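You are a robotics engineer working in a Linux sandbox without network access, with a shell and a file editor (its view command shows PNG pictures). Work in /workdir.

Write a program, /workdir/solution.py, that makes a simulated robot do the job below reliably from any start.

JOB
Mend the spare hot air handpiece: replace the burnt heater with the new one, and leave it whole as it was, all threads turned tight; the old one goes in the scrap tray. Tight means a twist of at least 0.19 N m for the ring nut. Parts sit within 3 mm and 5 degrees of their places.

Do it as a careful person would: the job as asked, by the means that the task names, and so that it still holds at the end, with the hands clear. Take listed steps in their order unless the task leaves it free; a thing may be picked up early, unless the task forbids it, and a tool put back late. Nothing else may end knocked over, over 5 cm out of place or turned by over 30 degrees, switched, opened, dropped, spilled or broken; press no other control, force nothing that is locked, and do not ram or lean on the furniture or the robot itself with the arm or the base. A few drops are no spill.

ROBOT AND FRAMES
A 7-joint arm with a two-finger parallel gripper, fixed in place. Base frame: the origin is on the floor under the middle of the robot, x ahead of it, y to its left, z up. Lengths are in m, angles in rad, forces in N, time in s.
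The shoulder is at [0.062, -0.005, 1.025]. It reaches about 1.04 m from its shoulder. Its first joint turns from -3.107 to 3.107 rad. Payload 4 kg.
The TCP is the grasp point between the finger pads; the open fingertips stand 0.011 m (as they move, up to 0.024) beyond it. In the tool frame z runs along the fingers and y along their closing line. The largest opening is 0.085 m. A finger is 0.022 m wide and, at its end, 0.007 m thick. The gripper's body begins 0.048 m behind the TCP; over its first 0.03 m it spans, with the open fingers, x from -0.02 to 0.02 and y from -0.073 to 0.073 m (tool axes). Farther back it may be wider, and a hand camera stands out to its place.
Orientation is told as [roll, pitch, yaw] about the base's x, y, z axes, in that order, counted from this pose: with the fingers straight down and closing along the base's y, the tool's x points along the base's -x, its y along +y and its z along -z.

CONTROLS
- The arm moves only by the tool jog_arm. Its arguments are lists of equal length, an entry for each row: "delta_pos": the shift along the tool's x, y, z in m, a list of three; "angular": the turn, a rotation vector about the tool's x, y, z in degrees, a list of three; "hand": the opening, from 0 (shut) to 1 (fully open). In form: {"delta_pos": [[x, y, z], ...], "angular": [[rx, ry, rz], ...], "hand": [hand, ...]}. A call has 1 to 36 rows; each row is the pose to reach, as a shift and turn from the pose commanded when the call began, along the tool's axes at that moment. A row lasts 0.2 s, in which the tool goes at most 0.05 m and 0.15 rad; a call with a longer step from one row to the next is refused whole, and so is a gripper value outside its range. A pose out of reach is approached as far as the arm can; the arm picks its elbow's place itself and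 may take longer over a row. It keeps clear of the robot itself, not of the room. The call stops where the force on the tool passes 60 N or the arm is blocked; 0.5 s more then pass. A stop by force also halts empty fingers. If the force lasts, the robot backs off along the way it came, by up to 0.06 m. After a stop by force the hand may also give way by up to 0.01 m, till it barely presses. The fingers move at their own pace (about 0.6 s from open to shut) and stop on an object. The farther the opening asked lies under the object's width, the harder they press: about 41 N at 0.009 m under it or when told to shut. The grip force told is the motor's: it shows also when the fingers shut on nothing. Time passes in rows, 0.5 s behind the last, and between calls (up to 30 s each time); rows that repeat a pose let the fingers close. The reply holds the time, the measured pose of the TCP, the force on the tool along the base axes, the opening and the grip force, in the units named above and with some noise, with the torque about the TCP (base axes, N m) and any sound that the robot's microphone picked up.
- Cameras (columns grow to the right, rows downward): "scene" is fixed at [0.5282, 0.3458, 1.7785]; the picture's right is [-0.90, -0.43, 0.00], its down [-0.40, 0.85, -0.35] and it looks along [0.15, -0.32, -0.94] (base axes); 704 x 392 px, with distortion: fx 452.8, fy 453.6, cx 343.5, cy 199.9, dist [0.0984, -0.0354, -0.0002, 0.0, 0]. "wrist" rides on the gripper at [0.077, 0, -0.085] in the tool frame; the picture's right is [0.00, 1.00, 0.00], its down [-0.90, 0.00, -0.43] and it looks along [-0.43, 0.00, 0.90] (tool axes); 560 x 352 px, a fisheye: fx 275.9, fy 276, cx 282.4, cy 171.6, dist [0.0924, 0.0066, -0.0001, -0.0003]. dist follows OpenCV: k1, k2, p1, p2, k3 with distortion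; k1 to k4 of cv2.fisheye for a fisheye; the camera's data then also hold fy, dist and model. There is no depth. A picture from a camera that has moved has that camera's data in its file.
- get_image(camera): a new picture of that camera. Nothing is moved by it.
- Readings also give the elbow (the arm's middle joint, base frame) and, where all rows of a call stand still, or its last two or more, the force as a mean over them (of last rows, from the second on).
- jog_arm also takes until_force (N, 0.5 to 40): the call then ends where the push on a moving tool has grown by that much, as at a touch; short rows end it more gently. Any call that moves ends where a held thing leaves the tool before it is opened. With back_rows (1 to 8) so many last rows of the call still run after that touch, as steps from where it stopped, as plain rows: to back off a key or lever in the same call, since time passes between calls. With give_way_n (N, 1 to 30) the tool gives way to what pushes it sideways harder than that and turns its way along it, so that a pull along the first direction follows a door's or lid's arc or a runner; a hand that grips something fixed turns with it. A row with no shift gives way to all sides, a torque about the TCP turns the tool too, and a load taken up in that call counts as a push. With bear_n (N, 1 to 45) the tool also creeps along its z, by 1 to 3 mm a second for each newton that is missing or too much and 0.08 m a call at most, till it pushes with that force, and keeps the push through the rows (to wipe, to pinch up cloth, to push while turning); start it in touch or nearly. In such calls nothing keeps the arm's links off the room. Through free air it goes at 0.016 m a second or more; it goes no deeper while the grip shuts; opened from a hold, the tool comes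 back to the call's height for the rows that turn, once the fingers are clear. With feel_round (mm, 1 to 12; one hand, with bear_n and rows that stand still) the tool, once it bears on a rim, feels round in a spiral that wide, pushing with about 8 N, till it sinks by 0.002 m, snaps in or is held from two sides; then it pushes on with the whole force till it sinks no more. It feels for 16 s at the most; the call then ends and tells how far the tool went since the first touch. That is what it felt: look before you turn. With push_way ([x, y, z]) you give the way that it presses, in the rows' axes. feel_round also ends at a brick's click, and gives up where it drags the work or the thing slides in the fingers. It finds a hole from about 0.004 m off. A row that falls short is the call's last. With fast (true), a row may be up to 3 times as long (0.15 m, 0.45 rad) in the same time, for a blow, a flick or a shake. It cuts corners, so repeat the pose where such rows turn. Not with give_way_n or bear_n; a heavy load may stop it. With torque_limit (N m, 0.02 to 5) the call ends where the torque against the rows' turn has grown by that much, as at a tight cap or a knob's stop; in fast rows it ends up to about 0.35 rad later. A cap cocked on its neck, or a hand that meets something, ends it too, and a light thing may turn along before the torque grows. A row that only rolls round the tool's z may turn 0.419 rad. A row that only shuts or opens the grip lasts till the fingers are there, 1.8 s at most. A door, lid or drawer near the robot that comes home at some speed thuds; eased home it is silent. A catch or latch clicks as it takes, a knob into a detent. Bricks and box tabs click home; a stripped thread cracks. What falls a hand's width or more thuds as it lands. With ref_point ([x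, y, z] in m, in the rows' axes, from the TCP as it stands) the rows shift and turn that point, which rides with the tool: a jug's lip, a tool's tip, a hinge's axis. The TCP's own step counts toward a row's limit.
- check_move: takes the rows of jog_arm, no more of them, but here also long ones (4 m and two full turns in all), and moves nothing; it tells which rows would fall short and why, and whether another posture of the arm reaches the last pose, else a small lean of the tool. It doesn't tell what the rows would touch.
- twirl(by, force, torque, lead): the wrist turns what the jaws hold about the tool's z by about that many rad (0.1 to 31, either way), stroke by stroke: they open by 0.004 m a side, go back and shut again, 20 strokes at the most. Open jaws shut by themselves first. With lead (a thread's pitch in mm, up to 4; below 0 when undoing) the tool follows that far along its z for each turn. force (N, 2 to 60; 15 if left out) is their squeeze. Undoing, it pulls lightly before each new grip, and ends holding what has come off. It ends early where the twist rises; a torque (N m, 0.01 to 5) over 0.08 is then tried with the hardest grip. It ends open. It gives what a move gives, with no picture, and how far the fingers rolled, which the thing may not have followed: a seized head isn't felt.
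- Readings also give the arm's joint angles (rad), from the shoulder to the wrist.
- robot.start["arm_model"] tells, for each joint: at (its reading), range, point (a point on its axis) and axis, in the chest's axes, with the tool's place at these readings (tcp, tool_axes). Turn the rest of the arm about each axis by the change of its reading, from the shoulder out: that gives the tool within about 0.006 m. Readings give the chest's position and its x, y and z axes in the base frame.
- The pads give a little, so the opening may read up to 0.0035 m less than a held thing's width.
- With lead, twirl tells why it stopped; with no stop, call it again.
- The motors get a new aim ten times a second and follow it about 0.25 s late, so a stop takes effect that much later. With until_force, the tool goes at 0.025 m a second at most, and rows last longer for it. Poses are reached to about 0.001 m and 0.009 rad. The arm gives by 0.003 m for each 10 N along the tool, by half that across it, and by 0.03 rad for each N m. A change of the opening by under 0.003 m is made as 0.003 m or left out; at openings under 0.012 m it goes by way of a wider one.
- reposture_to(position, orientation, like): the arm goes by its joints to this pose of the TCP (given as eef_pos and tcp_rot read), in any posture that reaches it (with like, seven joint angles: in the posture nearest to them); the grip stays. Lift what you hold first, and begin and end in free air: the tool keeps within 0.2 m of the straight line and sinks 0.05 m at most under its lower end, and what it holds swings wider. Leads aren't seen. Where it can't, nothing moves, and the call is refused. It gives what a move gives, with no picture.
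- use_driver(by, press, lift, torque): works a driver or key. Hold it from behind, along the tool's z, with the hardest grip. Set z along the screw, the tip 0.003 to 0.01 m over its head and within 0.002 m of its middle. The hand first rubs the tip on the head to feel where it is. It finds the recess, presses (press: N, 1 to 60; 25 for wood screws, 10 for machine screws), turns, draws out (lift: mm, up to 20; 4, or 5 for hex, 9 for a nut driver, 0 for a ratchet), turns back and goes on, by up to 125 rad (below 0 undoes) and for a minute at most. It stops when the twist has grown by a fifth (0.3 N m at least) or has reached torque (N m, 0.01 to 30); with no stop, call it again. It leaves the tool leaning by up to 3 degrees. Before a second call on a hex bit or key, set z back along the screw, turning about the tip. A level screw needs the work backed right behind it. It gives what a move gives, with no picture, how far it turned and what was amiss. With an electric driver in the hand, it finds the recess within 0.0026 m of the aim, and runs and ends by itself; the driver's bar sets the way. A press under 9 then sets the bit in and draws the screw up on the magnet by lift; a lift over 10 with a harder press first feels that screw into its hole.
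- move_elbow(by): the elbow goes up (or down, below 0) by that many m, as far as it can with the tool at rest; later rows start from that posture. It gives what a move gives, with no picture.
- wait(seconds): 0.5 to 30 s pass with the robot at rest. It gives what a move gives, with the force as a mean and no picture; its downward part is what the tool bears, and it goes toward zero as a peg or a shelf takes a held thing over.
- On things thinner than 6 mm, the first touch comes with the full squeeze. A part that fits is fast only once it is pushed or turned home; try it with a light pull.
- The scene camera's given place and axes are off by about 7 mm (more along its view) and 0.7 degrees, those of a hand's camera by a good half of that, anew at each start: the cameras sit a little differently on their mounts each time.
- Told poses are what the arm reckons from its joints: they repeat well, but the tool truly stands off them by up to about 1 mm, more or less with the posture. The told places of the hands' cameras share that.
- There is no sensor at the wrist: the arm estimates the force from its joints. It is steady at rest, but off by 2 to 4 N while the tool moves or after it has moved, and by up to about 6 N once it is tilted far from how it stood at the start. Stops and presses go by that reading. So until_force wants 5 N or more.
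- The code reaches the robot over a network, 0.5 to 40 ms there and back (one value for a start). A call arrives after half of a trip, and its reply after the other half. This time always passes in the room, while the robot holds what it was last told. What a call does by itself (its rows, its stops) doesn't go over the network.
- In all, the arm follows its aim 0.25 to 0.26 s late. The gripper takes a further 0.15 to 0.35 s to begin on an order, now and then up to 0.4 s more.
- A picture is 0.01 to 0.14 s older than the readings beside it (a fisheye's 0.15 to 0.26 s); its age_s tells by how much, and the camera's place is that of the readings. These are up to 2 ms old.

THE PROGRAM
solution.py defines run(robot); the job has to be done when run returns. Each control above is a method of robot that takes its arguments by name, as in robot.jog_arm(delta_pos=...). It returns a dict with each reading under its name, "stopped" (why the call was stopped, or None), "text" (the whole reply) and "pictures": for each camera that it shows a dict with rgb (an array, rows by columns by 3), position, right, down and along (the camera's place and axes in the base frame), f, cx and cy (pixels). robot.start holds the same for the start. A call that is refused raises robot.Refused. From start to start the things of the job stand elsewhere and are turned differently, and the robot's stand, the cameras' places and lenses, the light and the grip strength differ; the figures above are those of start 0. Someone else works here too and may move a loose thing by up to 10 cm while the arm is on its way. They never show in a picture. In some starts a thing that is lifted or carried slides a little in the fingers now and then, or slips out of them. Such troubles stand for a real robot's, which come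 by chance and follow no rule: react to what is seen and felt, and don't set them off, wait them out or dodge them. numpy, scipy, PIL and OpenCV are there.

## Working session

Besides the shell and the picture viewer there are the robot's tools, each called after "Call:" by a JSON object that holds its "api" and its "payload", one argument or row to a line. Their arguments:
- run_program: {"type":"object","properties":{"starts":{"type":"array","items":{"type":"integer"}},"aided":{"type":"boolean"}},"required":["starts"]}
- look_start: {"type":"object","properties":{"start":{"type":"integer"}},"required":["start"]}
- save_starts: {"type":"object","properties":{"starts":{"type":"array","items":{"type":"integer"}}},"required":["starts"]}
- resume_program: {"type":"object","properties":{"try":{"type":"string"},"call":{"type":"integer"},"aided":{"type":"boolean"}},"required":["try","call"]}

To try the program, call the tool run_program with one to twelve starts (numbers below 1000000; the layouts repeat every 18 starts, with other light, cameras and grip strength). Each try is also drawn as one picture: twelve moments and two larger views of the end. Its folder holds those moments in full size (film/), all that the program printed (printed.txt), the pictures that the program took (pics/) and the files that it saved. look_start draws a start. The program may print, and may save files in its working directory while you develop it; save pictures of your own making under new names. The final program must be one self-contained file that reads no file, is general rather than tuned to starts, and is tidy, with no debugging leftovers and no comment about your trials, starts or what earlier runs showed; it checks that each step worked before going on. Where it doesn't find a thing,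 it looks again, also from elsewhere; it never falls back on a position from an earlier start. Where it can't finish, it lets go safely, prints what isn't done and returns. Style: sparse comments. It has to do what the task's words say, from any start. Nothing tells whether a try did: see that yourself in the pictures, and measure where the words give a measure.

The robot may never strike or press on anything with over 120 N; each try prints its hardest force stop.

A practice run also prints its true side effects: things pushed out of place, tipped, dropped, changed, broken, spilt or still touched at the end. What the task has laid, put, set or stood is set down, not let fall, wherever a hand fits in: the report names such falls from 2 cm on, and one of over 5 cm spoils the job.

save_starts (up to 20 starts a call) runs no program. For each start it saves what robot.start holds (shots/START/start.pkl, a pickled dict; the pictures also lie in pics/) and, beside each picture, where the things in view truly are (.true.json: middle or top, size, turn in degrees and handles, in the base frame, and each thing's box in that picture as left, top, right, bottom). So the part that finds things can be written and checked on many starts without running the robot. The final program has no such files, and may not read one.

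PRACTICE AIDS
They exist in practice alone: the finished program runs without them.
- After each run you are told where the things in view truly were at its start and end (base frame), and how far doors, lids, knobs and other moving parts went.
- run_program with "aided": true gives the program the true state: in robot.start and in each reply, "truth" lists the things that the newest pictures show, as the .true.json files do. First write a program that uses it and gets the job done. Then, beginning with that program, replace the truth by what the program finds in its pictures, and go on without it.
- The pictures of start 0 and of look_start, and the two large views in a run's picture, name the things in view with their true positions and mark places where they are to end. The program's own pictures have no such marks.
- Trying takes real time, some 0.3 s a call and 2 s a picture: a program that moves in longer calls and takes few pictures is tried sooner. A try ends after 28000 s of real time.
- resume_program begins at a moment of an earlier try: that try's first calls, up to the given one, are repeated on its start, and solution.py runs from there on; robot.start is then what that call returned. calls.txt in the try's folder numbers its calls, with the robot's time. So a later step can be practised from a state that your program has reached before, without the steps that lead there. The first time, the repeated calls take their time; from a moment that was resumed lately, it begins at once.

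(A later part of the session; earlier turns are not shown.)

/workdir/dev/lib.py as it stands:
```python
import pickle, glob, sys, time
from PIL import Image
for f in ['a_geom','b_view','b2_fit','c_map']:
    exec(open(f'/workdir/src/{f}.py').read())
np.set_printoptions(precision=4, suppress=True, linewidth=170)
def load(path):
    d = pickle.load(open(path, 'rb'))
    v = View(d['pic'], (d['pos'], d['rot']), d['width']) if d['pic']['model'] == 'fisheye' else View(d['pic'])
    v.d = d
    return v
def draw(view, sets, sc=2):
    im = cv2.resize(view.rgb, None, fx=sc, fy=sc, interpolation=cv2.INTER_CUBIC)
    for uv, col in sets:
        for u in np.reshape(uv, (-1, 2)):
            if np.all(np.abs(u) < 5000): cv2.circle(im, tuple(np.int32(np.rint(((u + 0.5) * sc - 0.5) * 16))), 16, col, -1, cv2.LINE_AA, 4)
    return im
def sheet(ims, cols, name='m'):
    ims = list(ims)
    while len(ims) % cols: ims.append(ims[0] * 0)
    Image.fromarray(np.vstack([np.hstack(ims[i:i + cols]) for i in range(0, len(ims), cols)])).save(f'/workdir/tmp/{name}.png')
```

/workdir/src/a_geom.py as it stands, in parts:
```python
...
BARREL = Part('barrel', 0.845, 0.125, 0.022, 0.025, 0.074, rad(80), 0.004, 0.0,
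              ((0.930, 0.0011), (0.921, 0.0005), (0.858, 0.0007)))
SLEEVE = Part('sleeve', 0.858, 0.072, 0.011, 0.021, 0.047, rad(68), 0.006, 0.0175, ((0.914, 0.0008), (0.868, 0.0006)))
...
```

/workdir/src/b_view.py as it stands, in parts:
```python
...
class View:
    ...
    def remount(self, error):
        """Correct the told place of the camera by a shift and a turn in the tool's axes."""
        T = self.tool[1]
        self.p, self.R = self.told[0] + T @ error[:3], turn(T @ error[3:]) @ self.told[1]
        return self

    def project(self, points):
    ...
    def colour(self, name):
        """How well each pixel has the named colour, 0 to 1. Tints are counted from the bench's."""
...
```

Call:
{"api": "run_program", "payload": {
  "starts": [38,41,44,47],
  "aided": true
}}

```text
start 38: the program ran to its end; ended at 452 s after 227 calls; force stops 0; side effects: none; picture: runs/029_start38/film.png
truly, at the start (base frame, m): steel barrel middle [0.63, -0.057, 0.896], turned -135.0 degrees; heat guard middle [0.63, -0.057, 0.879], turned -135.0 degrees; new heater middle [0.667, 0.019, 0.749], turned 49.0 degrees; ring nut middle [0.63, -0.057, 0.849], turned -135.0 degrees; air nozzle middle [0.63, -0.057, 0.953], turned -135.0 degrees; scrap top [0.659, 0.164, 0.744], turned -118.0 degrees; scrap tray middle [0.659, 0.164, 0.755], turned -118.0 degrees
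truly, at the end (base frame, m): mica sleeve middle [0.485, -0.05, 0.771], turned -138.0 degrees; air guide middle [0.485, -0.049, 0.805], turned -141.0 degrees; steel barrel middle [0.532, -0.138, 0.791], turned -146.0 degrees; heat guard middle [0.532, -0.138, 0.783], turned -89.0 degrees; new heater middle [0.667, 0.019, 0.749], turned 49.0 degrees; ring nut middle [0.531, -0.138, 0.752], turned -90.0 degrees; air nozzle middle [0.532, -0.138, 0.848], turned -146.0 degrees; burnt heater middle [0.63, -0.057, 0.88], turned -135.0 degrees; scrap top [0.659, 0.164, 0.744], turned -118.0 degrees; scrap tray middle [0.659, 0.164, 0.755], turned -118.0 degrees; heater stand middle [0.786, 0.07, 0.748], turned -135.0 degrees; leaflet middle [0.816, -0.202, 0.873], turned -126.0 degrees

start 41: the program ran to its end; ended at 450 s after 221 calls; force stops 0; side effects: none; picture: runs/029_start41/film.png
truly, at the start (base frame, m): steel barrel middle [0.665, 0.049, 0.896], turned -135.0 degrees; heat guard middle [0.665, 0.049, 0.879], turned -135.0 degrees; new heater middle [0.798, 0.07, 0.749], turned 57.0 degrees; ring nut middle [0.665, 0.049, 0.849], turned -135.0 degrees; air nozzle middle [0.665, 0.049, 0.953], turned -135.0 degrees; scrap top [0.711, 0.221, 0.744], turned -140.0 degrees
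truly, at the end (base frame, m): mica sleeve middle [0.505, 0.05, 0.771], turned -125.0 degrees; air guide middle [0.505, 0.051, 0.805], turned -121.0 degrees; steel barrel middle [0.564, -0.031, 0.791], turned -142.0 degrees; heat guard middle [0.564, -0.031, 0.783], turned -101.0 degrees; new heater middle [0.798, 0.07, 0.749], turned 57.0 degrees; ring nut middle [0.564, -0.031, 0.752], turned -101.0 degrees; air nozzle middle [0.564, -0.031, 0.848], turned -142.0 degrees; burnt heater middle [0.665, 0.049, 0.88], turned -135.0 degrees; scrap top [0.711, 0.221, 0.744], turned -140.0 degrees; scrap tray middle [0.711, 0.221, 0.755], turned -140.0 degrees; heater stand middle [0.821, 0.176, 0.748], turned -135.0 degrees

start 44: the program ran to its end; ended at 450 s after 221 calls; force stops 0; side effects: none; picture: runs/029_start44/film.png
truly, at the start (base frame, m): steel barrel middle [0.63, -0.057, 0.896], turned -135.0 degrees; heat guard middle [0.63, -0.057, 0.879], turned -135.0 degrees; new heater middle [0.595, -0.125, 0.755], turned -173.0 degrees; ring nut middle [0.63, -0.057, 0.849], turned -135.0 degrees; air nozzle middle [0.63, -0.057, 0.953], turned -135.0 degrees; scrap top [0.708, 0.141, 0.744], turned -132.0 degrees
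truly, at the end (base frame, m): mica sleeve middle [0.466, -0.011, 0.771], turned -132.0 degrees; air guide middle [0.467, -0.012, 0.805], turned -132.0 degrees; steel barrel middle [0.769, -0.04, 0.791], turned -131.0 degrees; heat guard middle [0.769, -0.039, 0.783], turned -89.0 degrees; new heater middle [0.595, -0.125, 0.755], turned -173.0 degrees; ring nut middle [0.769, -0.04, 0.752], turned -84.0 degrees; air nozzle middle [0.769, -0.04, 0.848], turned -131.0 degrees; burnt heater middle [0.63, -0.057, 0.88], turned -135.0 degrees; scrap top [0.708, 0.141, 0.744], turned -132.0 degrees; scrap tray middle [0.708, 0.141, 0.755], turned -132.0 degrees; heater stand middle [0.786, 0.07, 0.748], turned -135.0 degrees

start 47: the program ran to its end; ended at 440 s after 224 calls; force stops 0; side effects: none; picture: runs/029_start47/film.png
truly, at the start (base frame, m): steel barrel middle [0.595, -0.022, 0.896], turned -135.0 degrees; heat guard middle [0.595, -0.022, 0.879], turned -135.0 degrees; new heater middle [0.491, 0.137, 0.749], turned 52.0 degrees; ring nut middle [0.595, -0.022, 0.849], turned -135.0 degrees; air nozzle middle [0.595, -0.022, 0.953], turned -135.0 degrees; scrap top [0.652, 0.16, 0.744], turned -139.0 degrees
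truly, at the end (base frame, m): mica sleeve middle [0.73, 0.0, 0.771], turned -121.0 degrees; air guide middle [0.73, 0.0, 0.805], turned -120.0 degrees; steel barrel middle [0.493, -0.103, 0.791], turned -144.0 degrees; heat guard middle [0.493, -0.103, 0.783], turned -107.0 degrees; new heater middle [0.491, 0.137, 0.749], turned 52.0 degrees; ring nut middle [0.493, -0.103, 0.752], turned -108.0 degrees; air nozzle middle [0.493, -0.103, 0.848], turned -144.0 degrees; burnt heater middle [0.595, -0.022, 0.88], turned -135.0 degrees; scrap top [0.652, 0.16, 0.744], turned -139.0 degrees; heater stand middle [0.75, 0.106, 0.748], turned -135.0 degrees; scrap tray middle [0.652, 0.16, 0.755], turned -139.0 degrees; leaflet middle [0.829, -0.149, 0.873], turned -118.0 degrees; blue tape gun middle [0.911, 0.346, 0.769], turned -35.0 degrees
```

```bash
cd /workdir && for s in 38 41 44 47; do echo == $s; grep -E "heard|SLID|MOVED|FAIL|KEEP|stands|parked" runs/029_start$s/log.txt | cut -c1-140; grep -c held runs/029_start$s/log.txt; done
```

```text
== 38
[ 165.0|05] KEEP nut call 57
[ 304.5|20] stands [ 0.5316 -0.1384  0.7406] [ 0.5312 -0.1382  0.7406] [0.1, -0.6, 0.0]
[ 308.7|21] parked [ 0.8    -1.6421  0.    ] 0.9193 steel barrel [0.532, -0.138, 0.791] 0
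[ 308.7|21] KEEP barrel call 142
[ 346.3|25] SLID wave mica sleeve [-0.8 -0.4 -2.2] tilt -0.1 0.0199
[ 355.3|26] SLID wave mica sleeve [-1.  -0.2 -2.1] tilt -0.1 0.0199
[ 364.2|27] SLID wave mica sleeve [-0.7 -0.7 -2.3] tilt -0.4 0.0199
[ 372.2|28] SLID wave mica sleeve [-0.9 -0.1 -2.3] tilt -0.3 0.0199
[ 382.2|29] SLID wave mica sleeve [ -2.7  -0.7 -10.2] tilt 1.7 0.0199
[ 392.4|30] SLID wave mica sleeve [-2.  -0.4 -9.8] tilt 1.9 0.0199
[ 401.8|31] SLID wave mica sleeve [-2.5 -0.4 -9.5] tilt 0.8 0.0199
[ 412.0|32] SLID wave mica sleeve [-2.5 -0.3 -9.7] tilt 1.9 0.0199
[ 421.6|33] SLID wave mica sleeve [-2.1  0.2 -9.3] tilt 1.7 0.0199
[ 431.7|34] SLID wave mica sleeve [-2.6 -0.1 -9.3] tilt 0.9 0.0199
[ 441.4|35] SLID wave mica sleeve [ -2.3  -0.6 -10. ] tilt 1.8 0.0199
[ 445.1|36] SLID park mica sleeve [-2.6 -0.2 -9.8] tilt 1.8 0.0199
[ 448.4|36] stands [ 0.49   -0.0592  0.7428] [ 0.4898 -0.0584  0.7425] [-0.3, -3.0, -1.2]
[ 452.4|37] parked [-4.1514  8.2162 -0.    ] 0.9968 mica sleeve [0.485, -0.05, 0.771] 0
[ 452.4|37] KEEP sleeve call 227
18
== 41
[ 153.6|05] KEEP nut call 55
[ 298.6|20] stands [ 0.5641 -0.031   0.7405] [ 0.564  -0.0308  0.7405] [-0.9, -2.1, 1.7]
[ 302.4|21] parked [ 1.  -0.6  0. ] 0.9024 steel barrel [0.564, -0.031, 0.791] 0
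[ 302.4|21] KEEP barrel call 138
[ 446.6|36] stands [0.5051 0.0499 0.7395] [0.505  0.0499 0.7395] [-0.5, 0.0, 1.1]
[ 450.4|37] parked [ 0.3273  1.097  -0.    ] 0.9962 mica sleeve [0.505, 0.05, 0.771] 0
[ 450.4|37] KEEP sleeve call 221
30
== 44
[ 164.7|05] KEEP nut call 57
[ 305.1|20] stands [ 0.769  -0.0395  0.7401] [ 0.7691 -0.0395  0.7401] [2.3, 2.4, 0.8]
[ 309.4|21] parked [ 0.4 -2.2  0. ] 0.8914 steel barrel [0.769, -0.04, 0.791] 0
[ 309.4|21] KEEP barrel call 139
[ 400.5|31] SLID wave mica sleeve [-1.2  0.  -2.8] tilt -0.3 0.0199
[ 409.5|32] SLID wave mica sleeve [-1.9  0.4 -4.6] tilt -0.2 0.0199
[ 418.3|33] SLID wave mica sleeve [-2.3 -0.7 -7.1] tilt 0.9 0.0199
[ 427.8|34] SLID wave mica sleeve [-2.3 -0.1 -6.5] tilt 0.8 0.0199
[ 437.4|35] SLID wave mica sleeve [-2.  -0.5 -7.1] tilt 0.9 0.0199
[ 442.0|36] SLID park mica sleeve [-3.   0.5 -6.9] tilt 0.9 0.0199
[ 445.3|36] stands [ 0.4705 -0.0179  0.7424] [ 0.4706 -0.018   0.7424] [2.5, 1.3, 3.0]
[ 449.6|37] parked [-4.3515  6.0364 -0.    ] 0.9816 mica sleeve [0.466, -0.011, 0.771] 0
[ 449.6|37] KEEP sleeve call 221
24
== 47
[ 160.2|05] KEEP nut call 59
[ 295.0|20] stands [ 0.4923 -0.1028  0.7406] [ 0.4924 -0.1028  0.7406] [0.5, 3.1, 2.2]
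[ 299.1|21] parked [ 1.0632 -1.3368  0.    ] 0.8763 steel barrel [0.493, -0.103, 0.791] 0
[ 299.1|21] KEEP barrel call 142
[ 418.3|34] SLID wave mica sleeve [-2.4  0.2 -3.5] tilt 0.9 0.0201
[ 428.5|35] SLID wave mica sleeve [-1.6 -0.4 -3.8] tilt 0.9 0.0201
[ 432.2|36] SLID park mica sleeve [-2.6 -0.3 -4.2] tilt 0.9 0.0201
[ 435.5|36] stands [ 0.733  -0.0026  0.7422] [ 0.7332 -0.0027  0.7422] [0.8, 3.2, 2.1]
[ 439.9|37] parked [-3.3818  2.8364  0.    ] 0.9906 mica sleeve [0.73, 0.0, 0.771] 0
[ 439.9|37] KEEP sleeve call 224
27
```

```bash
cd /workdir && cat > /tmp/a.py <<'EOF'
exec(open('/workdir/dev/lib.py').read())
def top_of(view, hold):
    n,foot,axis=hold; part={'barrel':BARREL,'sleeve':SLEEVE}[n]; p,R=view.tool
    u,v=np.rint(view.project(p+R@(foot+axis*(part.length-0.005)))).astype(int)
    mask=view.colour('pink' if part is SLEEVE else 'gold')[max(v-45,0):v+(55 if part is SLEEVE else 22),u-42:u+43]
    if part is BARREL: mask=mask[:,30:-30]
    return mask,v
ims=[]
for s in (38,41,44,47):
    for n in ('barrel','sleeve'):
        row=[]
        for f in sorted(glob.glob(f'runs/029_start{s}/*.pkl')):
            v=load(f); d=v.d; v.remount(d['mount'])
            if d['hold'] and d['hold'][0]==n:
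                m,r=top_of(v,d['hold']); c=ndimage.center_of_mass(m)
                row.append(f'{c[0]:.1f}/{np.sqrt(m.sum()):.1f}')
                if n=='barrel' and len(row) in (1,2,5,15):
                    ims.append(np.hstack([v.rgb[110:200,250:320],np.uint8(np.dstack([v.colour('gold')[110:200,250:320]*255]*3))]))
        print(s,n,' '.join(row))
sheet([cv2.resize(i,None,fx=2.5,fy=2.5) for i in ims],4)
EOF
python3 /tmp/a.py
```

```text
38 barrel 46.6/25.3 46.1/25.1 46.3/24.6 46.6/24.4 45.9/24.7 45.8/23.6 46.2/23.6 46.2/24.3 47.1/24.5 46.3/24.3 46.9/24.4 46.3/25.0 47.0/24.1 45.8/24.3 46.4/25.5
38 sleeve 44.2/52.0 43.3/52.1 43.9/53.1 48.6/53.5 49.5/53.4 49.5/53.3 49.5/53.5 62.1/53.8 62.2/53.7 61.4/53.7 62.3/53.7 62.8/53.5 62.3/53.6 63.3/53.5 63.8/50.6
41 barrel 50.4/24.4 50.2/23.1 49.0/23.2 49.5/22.8 49.3/21.6 48.5/22.9 49.3/22.3 48.8/21.8 49.1/22.3 49.3/22.5 48.6/23.0 48.9/23.0 49.2/22.7 49.6/22.2 50.3/23.9
41 sleeve 44.0/54.3 42.5/56.5 42.0/57.1 42.6/57.2 41.7/56.8 41.7/56.8 41.9/57.3 42.3/57.0 42.4/57.2 41.9/57.1 42.7/57.3 42.0/57.1 41.6/57.0 44.9/57.8 50.0/51.3
44 barrel 47.7/23.9 47.6/23.1 47.1/22.7 47.8/22.0 47.6/22.4 47.9/22.0 47.7/22.0 47.0/22.3 47.2/22.8 46.9/22.5 47.4/22.4 47.4/23.0 47.3/22.9 47.5/22.2 49.0/24.7
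44 sleeve 45.6/48.1 43.1/49.6 42.8/51.3 43.6/51.4 43.8/51.6 43.0/51.5 41.9/51.4 42.8/51.3 43.0/51.6 50.2/52.0 55.8/52.1 60.2/52.4 60.3/52.4 60.4/52.3 63.4/49.4
47 barrel 48.4/24.8 47.8/24.2 46.9/23.9 47.2/23.7 48.0/23.5 47.7/23.9 47.7/23.3 47.6/24.2 47.1/23.6 47.8/23.8 47.2/24.3 47.8/23.6 47.9/23.9 47.1/23.8 48.6/26.1
47 sleeve 46.8/49.8 45.6/51.2 46.3/52.3 50.1/52.1 50.1/52.2 51.2/52.2 50.2/52.1 51.1/52.3 50.2/52.1 50.4/52.2 50.2/52.2 51.2/52.1 56.5/51.8 56.2/52.1 55.9/51.8
```

View /workdir/tmp/m.png

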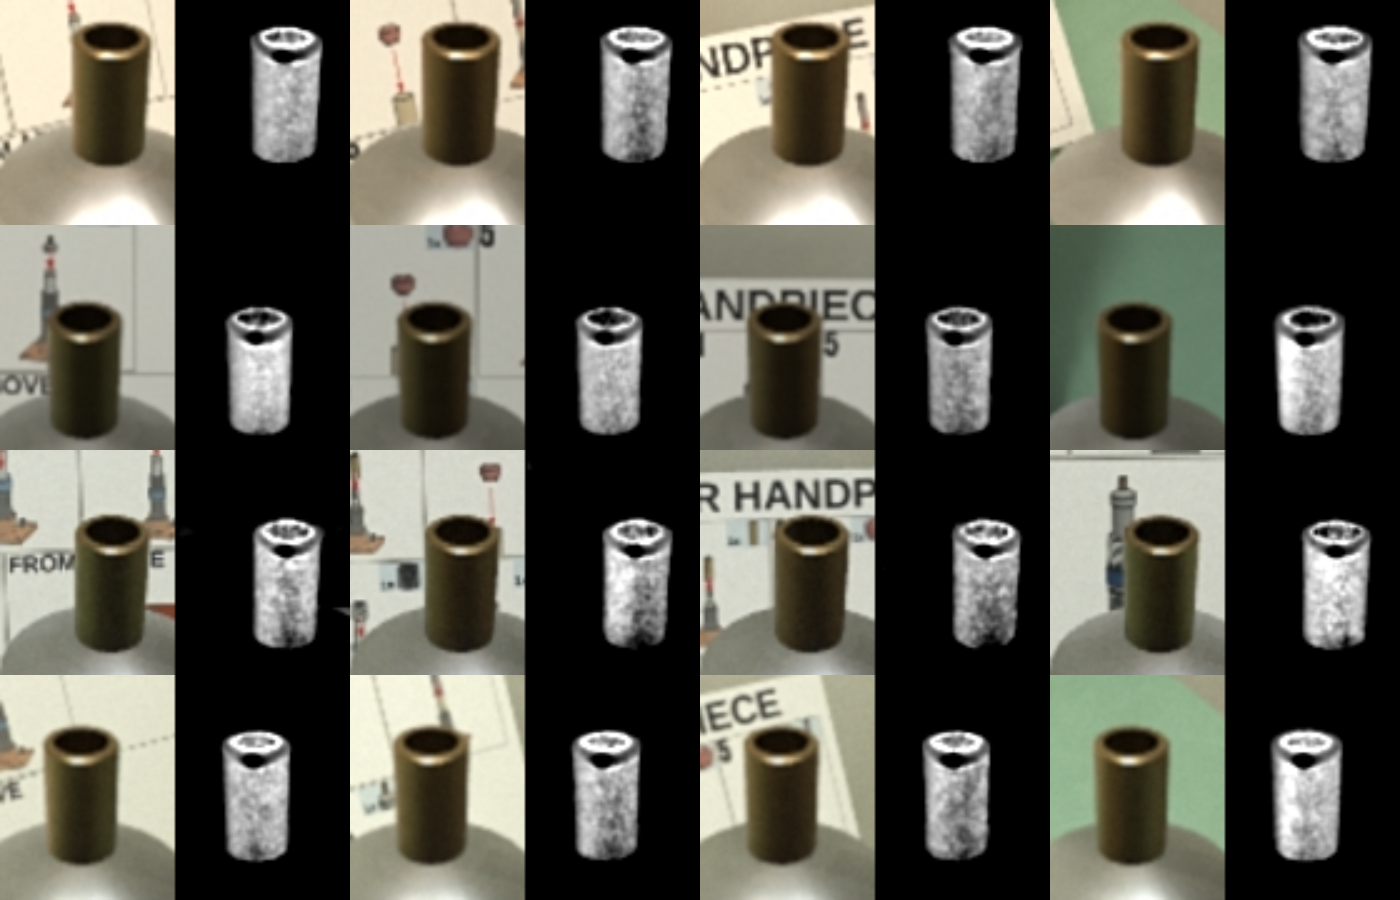

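```bash
cd /workdir && ls && cat build.sh && wc -l src/*.py dev/*.py && cat src/a_geom.py src/d_arm.py
```

```text
__pycache__
build.sh
dev
pics
runs
shots
solution.py
src
start0
tmp
#!/bin/bash
# usage: build.sh jobfile...
cd /workdir
cat src/a_geom.py src/b_view.py src/b2_fit.py src/c_map.py src/d_arm.py dev/dbg.py "$@" > solution.py
python3 -m pyflakes solution.py 2>/dev/null || python3 -m py_compile solution.py
   160 src/a_geom.py
   178 src/b2_fit.py
   158 src/b_view.py
    88 src/c_map.py
   130 src/d_arm.py
   623 src/e_job.py
   159 dev/base.py
    20 dev/card.py
    17 dev/col.py
    67 dev/dbg.py
    19 dev/e1.py
    18 dev/e2.py
    22 dev/e3.py
    14 dev/k1.py
     7 dev/k2.py
    20 dev/lib.py
    68 dev/mock.py
    10 dev/mont.py
  1169 dev/sol_020.py
     6 dev/t1.py
    13 dev/t2.py
    10 dev/t3.py
    20 dev/t4.py
     7 dev/t5.py
    14 dev/t6.py
    11 dev/t_fit.py
    36 dev/t_fit2.py
    28 dev/t_heat.py
    20 dev/t_map.py
    15 dev/t_scene.py
     7 dev/t_tr.py
    39 dev/views.py
    31 dev/x1.py
    32 dev/x2.py
    29 dev/x3.py
    13 dev/x4.py
  3278 total
"""Replace the heater of the hot air handpiece.

The ring nut is undone from the side. The barrel is lifted off with the parts that ride on it, then the sleeve
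with its air guide; both stand on the bench while the heaters are swapped, and go back in the reverse order.
"""
import re
from collections import namedtuple
from functools import lru_cache
from itertools import product

import cv2
import numpy as np
from scipy import ndimage, special
from scipy.optimize import least_squares
from scipy.spatial.transform import Rotation

rad = np.radians
UP = np.array([0.0, 0.0, 1.0])
BENCH = 0.74
FULL_OPEN = 0.085

# seat: height of the foot in the handpiece; grip: where it is taken, from the foot; tilt: the hand's lean from the
# part's axis; reach: how far beyond the TCP the axis lies; squeeze: the opening asked; rims: the heights at which
# the foot can catch on its way home, each with its play.
Part = namedtuple('Part', 'name seat length radius width grip tilt reach squeeze rims')
BARREL = Part('barrel', 0.845, 0.125, 0.022, 0.025, 0.074, rad(80), 0.004, 0.0,
              ((0.930, 0.0011), (0.921, 0.0005), (0.858, 0.0007)))
SLEEVE = Part('sleeve', 0.858, 0.072, 0.011, 0.021, 0.047, rad(68), 0.006, 0.0175, ((0.914, 0.0008), (0.868, 0.0006)))
HEATER = Part('heater', 0.846, 0.068, 0.011, 0.016, 0.039, rad(85), 0.015, 0.0, ((0.855, 0.0007),))
NUT_Z, NUT_WIDTH, PITCH, SOCKET_Z = 0.849, 0.042, 0.002, 0.855

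SHOULDER = np.array([0.06, 0.0, 1.025])
UPPER_ARM, FOREARM, HAND = 0.4208, 0.3144, 0.3095
TOOL_DOWN = np.diag([-1.0, 1.0, -1.0])
LENS = np.array([0.077, 0.0, -0.085])
LENS_TILT = rad(25.5)


class Failure(Exception):
    pass


class Slipped(Failure):
    pass


def unit(v):
    return np.asarray(v, float) / np.linalg.norm(v)


def turn(vector):
    return Rotation.from_rotvec(vector).as_matrix()


def rotvec(matrix):
    return Rotation.from_matrix(matrix).as_rotvec()


def heading(angle):
    return np.array([np.cos(angle), np.sin(angle), 0.0])


def bearing(v):
    return np.arctan2(v[1], v[0])


def wrap(angle):
    return (angle + np.pi) % (2 * np.pi) - np.pi


def level(point, z):
    return np.array([point[0], point[1], z])


def apart(a, b):
    return float(np.hypot(a[0] - b[0], a[1] - b[1]))


def side(azimuth, tilt):
    """Tool axes for a hand that comes from `azimuth`, leaning by `tilt` from the vertical, camera on top."""
    h = heading(azimuth)
    z, x = -h * np.sin(tilt) - UP * np.cos(tilt), UP * np.sin(tilt) - h * np.cos(tilt)
    return np.column_stack([x, np.cross(z, x), z])


def lying(axis, tilt, roll):
    """Tool axes for a hand that comes from above onto a rod along `axis`, with the camera on that side."""
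    over = turn(axis * roll) @ unit(UP - axis * axis[2])
    z, x = -axis * np.cos(tilt) - over * np.sin(tilt), axis * np.sin(tilt) - over * np.cos(tilt)
    return np.column_stack([x, np.cross(z, x), z])


def raised(pose, by):
    return pose[0] + by * UP, pose[1]


def cylinder(foot, axis, radius, start, end, rings=2):
    """Points on the outside of a round thing."""
    u = unit(np.cross(axis, [0.3, 1, 0.2]))
    return np.array([foot + s * axis + radius * turn(axis * a) @ u
                     for s in np.linspace(start, end, rings) for a in rad(np.arange(0, 360, 45))])


def looking_at(target, azimuth, tilt, distance, over=0.0):
    """Tool pose that has `target` in the hand camera's picture, by the angle `over` above its middle."""
    R = side(azimuth, tilt)
    return target - R @ (LENS + distance * np.array([np.sin(over - LENS_TILT), 0, np.cos(over - LENS_TILT)])), R


def finger_tip(opening):
    """How far the fingertips stand beyond the TCP."""
    return 0.024 - 0.013 * (opening / FULL_OPEN) ** 2.5


def between(a, b, step=0.04, swing=0.14):
    (p0, R0), (p1, R1) = a, b
    w = rotvec(R1 @ R0.T)
    n = int(max(1, np.ceil(np.linalg.norm(p1 - p0) / step), np.ceil(np.linalg.norm(w) / swing)))
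    return [(p0 + (p1 - p0) * k / n, turn(w * k / n) @ R0) for k in range(1, n + 1)]


def joints(p, R, flip):
    """Joint angles with the elbow up and the sixth joint of sign `flip`; None if out of reach."""
    w = p - HAND * R[:, 2] - SHOULDER
    c = (w @ w - UPPER_ARM ** 2 - FOREARM ** 2) / (2 * UPPER_ARM * FOREARM)
    if abs(c) > 1:
        return None
    q1, q4 = bearing(w), np.arccos(c)
    q2 = np.arctan2(np.hypot(w[0], w[1]), w[2]) - np.arctan2(FOREARM * np.sin(q4), UPPER_ARM + FOREARM * c)
    c1, s1, c2, s2 = np.cos(q1), np.sin(q1), np.cos(q2 + q4), np.sin(q2 + q4)
    M = np.array([[c1 * c2, s1 * c2, -s2], [-s1, c1, 0], [c1 * s2, s1 * s2, c2]]) @ R * [-1, -1, 1]
    return np.array([q1, q2, 0, q4, -np.arctan2(flip * M[1, 2], flip * M[0, 2]),
                     flip * np.arccos(np.clip(M[2, 2], -1, 1)), -np.arctan2(flip * M[2, 1], -flip * M[2, 0])])


def pose_of(q):
    upper = turn(q[0] * UP) @ turn([0, q[1], 0])
    fore = upper @ turn(-q[2] * UP) @ turn([0, q[3], 0])
    R = fore @ turn(-q[4] * UP) @ turn([0, q[5], 0]) @ turn(-q[6] * UP) * [-1, -1, 1]
    return SHOULDER + UPPER_ARM * upper[:, 2] + FOREARM * fore[:, 2] + HAND * R[:, 2], R


def by_joints(*stops):
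    """Poses along straight lines between the joint angles `stops`."""
    poses = [pose_of(stops[0])] + [pose_of(q) for a, b in zip(stops, stops[1:])
                                   for q in np.linspace(a, b, 2 + int(np.linalg.norm(b - a) / 0.11))[1:]]
    return [pose for leg in zip(poses, poses[1:]) for pose in between(*leg, step=0.047)]


def leeway(poses, flip):
    """The least angle left to a joint limit or a singular posture along these poses."""
    least, before = 1.0, None
    for p, R in poses:
        q = joints(p, R, flip)
        if q is None or (before is not None and np.abs(q - before).max() > 2):
            return -1.0
        least = min(least, 2.15 - q[1], q[3] - 0.3, 2.51 - q[3], 2.95 - abs(q[4]), 2.0 - abs(q[5]),
                    abs(q[5]) - 0.25, 2.9 - abs(q[6]))
        before = q
    return least


# ---------------------------------------------------------------- the arm

class Arm:
    """Moves to poses in the base frame. `p` and `R` are the commanded pose, `pos` and `rot` the measured one."""

    def __init__(self, robot):
        self.robot, self.reply = robot, robot.start
        self.opening = FULL_OPEN
        self.hold = None
        self.heater_fast = True
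        self.mount = np.zeros(6)
        self.dice = np.random.default_rng(0)
        self.sync()

    pos = property(lambda self: np.array(self.reply['eef_pos'], float))
    rot = property(lambda self: Rotation.from_euler('xyz', self.reply['tcp_rot']).as_matrix() @ TOOL_DOWN)
    width = property(lambda self: self.reply['grip_width'])
    flip = property(lambda self: 1 if self.reply['joint angles'][5] > 0 else -1)
    pose = property(lambda self: (self.p, self.R))
    foot = property(lambda self: self.pos + self.rot @ self.hold.foot)

    def sync(self):
        self.p, self.R = self.pos, self.rot

    def note(self, reply):
        """Take in a reply. The heater snaps as its socket takes it, and pops as it comes loose."""
        self.reply = reply
        for sound in re.findall('snap|pop', ' '.join(re.findall('heard.*', reply['text']))):
            self.heater_fast = sound == 'snap'
        LOG(self)  # dbg
        if reply['stopped']:
            self.sync()
        return reply['stopped']

    def check_hold(self):
        if self.hold and (self.reply['grip_force'] < 3 or self.width < self.hold.width - 0.0022):
            part, self.hold = self.hold.part, None
            raise Slipped(f'the {part.name} slipped out of the fingers')

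    def rows(self, poses, openings=None, **options):
        """Run the poses as rows; gives why they were stopped, or None."""
        openings = openings or [self.opening] * len(poses)
        for k in range(0, len(poses), 36):
            part = poses[k:k + 36]
            self.opening = openings[k:k + 36][-1]
            stopped = self.note(self.robot.jog_arm(
                delta_pos=[(self.R.T @ (p - self.p)).tolist() for p, _ in part],
                angular=[np.degrees(rotvec(self.R.T @ R)).tolist() for _, R in part],
                hand=[min(opening / FULL_OPEN, 1.0) for opening in openings[k:k + 36]], **options))
            if not stopped:
                self.p, self.R = part[-1]
                if np.linalg.norm(self.pos - self.p) > 0.025 or np.linalg.norm(rotvec(self.rot @ self.R.T)) > 0.07:
                    self.sync()
                    stopped = 'the arm fell short'
            self.check_hold()
            if stopped:
                return stopped
        return None

    def follow(self, poses, openings=None):
        stopped = self.rows(poses, openings)
        if stopped:
            raise Failure(f'a move was cut short: {stopped}')

    def move(self, p, R=None, step=0.04):
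        self.follow(between(self.pose, (p, self.R if R is None else R), step))

    def shift(self, by, step=0.04):
        self.move(self.p + by, step=step)

    def touch(self, p, force=5, step=0.005):
        """Go towards `p` until something is met; tells whether it was."""
        return bool(self.rows(between(self.pose, (p, self.R), step), until_force=force))

    def swing(self, q):
        """Change to the posture with the joint angles `q`; tells whether the arm could."""
        p, R = pose_of(q)
        angles = Rotation.from_matrix(R @ TOOL_DOWN).as_euler('xyz')
        try:
            self.note(self.robot.reposture_to(position=p.tolist(), orientation=angles.tolist(), like=q.tolist()))
        except self.robot.Refused as refusal:
            say('swing refused', self.reply['joint angles'], q, str(refusal)[:300])  # dbg
            return False
        self.sync()
        self.check_hold()
        return self.flip * q[5] > 0 and np.linalg.norm(self.pos - p) < 0.01

    def settle(self, p, R, point=np.zeros(3)):
        """Bring `point`, given in the tool's axes, to `p`, and correct the commanded pose by what is missing.
        The arm does not follow steps of under a millimetre, so each further try comes anew from above."""
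        goal = p - R @ point, R
        for k in range(7):
            self.follow(between(self.pose, goal, 0.02) if k == 0 else [raised(goal, 0.0025), goal])
            error = self.pos + self.rot @ point - p
            near = np.hypot(*error[:2]) < 0.00035 * (1 + k / 6) and abs(error[2]) < 0.001
            share = 0.8 if np.linalg.norm(error) > 0.0009 else 0.45
            self.R = turn(rotvec(self.rot @ R.T) * 0.3) @ R
            self.p = p + share * error - self.R @ point
            if near:
                break

    def lower(self, z, force=5):
        """Lower the held part's foot to the height `z`. If it comes to rest before, gives where."""
        while self.touch(self.p + (z - self.foot[2]) * UP, force):
            foot = self.foot
            self.shift(-0.002 * UP)
            if foot[2] - self.foot[2] < 0.001:
                self.shift(0.002 * UP)
                return foot
            if self.foot[2] < z + 0.001:
                break
        return None

    def fingers(self, *openings):
        if openings != (self.opening,):
            self.follow([self.pose] * len(openings), list(openings))

    def look(self, camera='wrist'):
        self.note(self.robot.wait(seconds=0.5))
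        reply = self.robot.get_image(camera=camera)
        picture = reply['pictures'][camera]
        SAVE(self, reply, picture)  # dbg
        if camera == 'scene':
            return View(picture)
        view = View(picture, (self.pos, self.rot), self.width).remount(self.mount)
        if self.hold:
            view.cover(self.hold.points() @ self.rot.T + self.pos)
        return view
```

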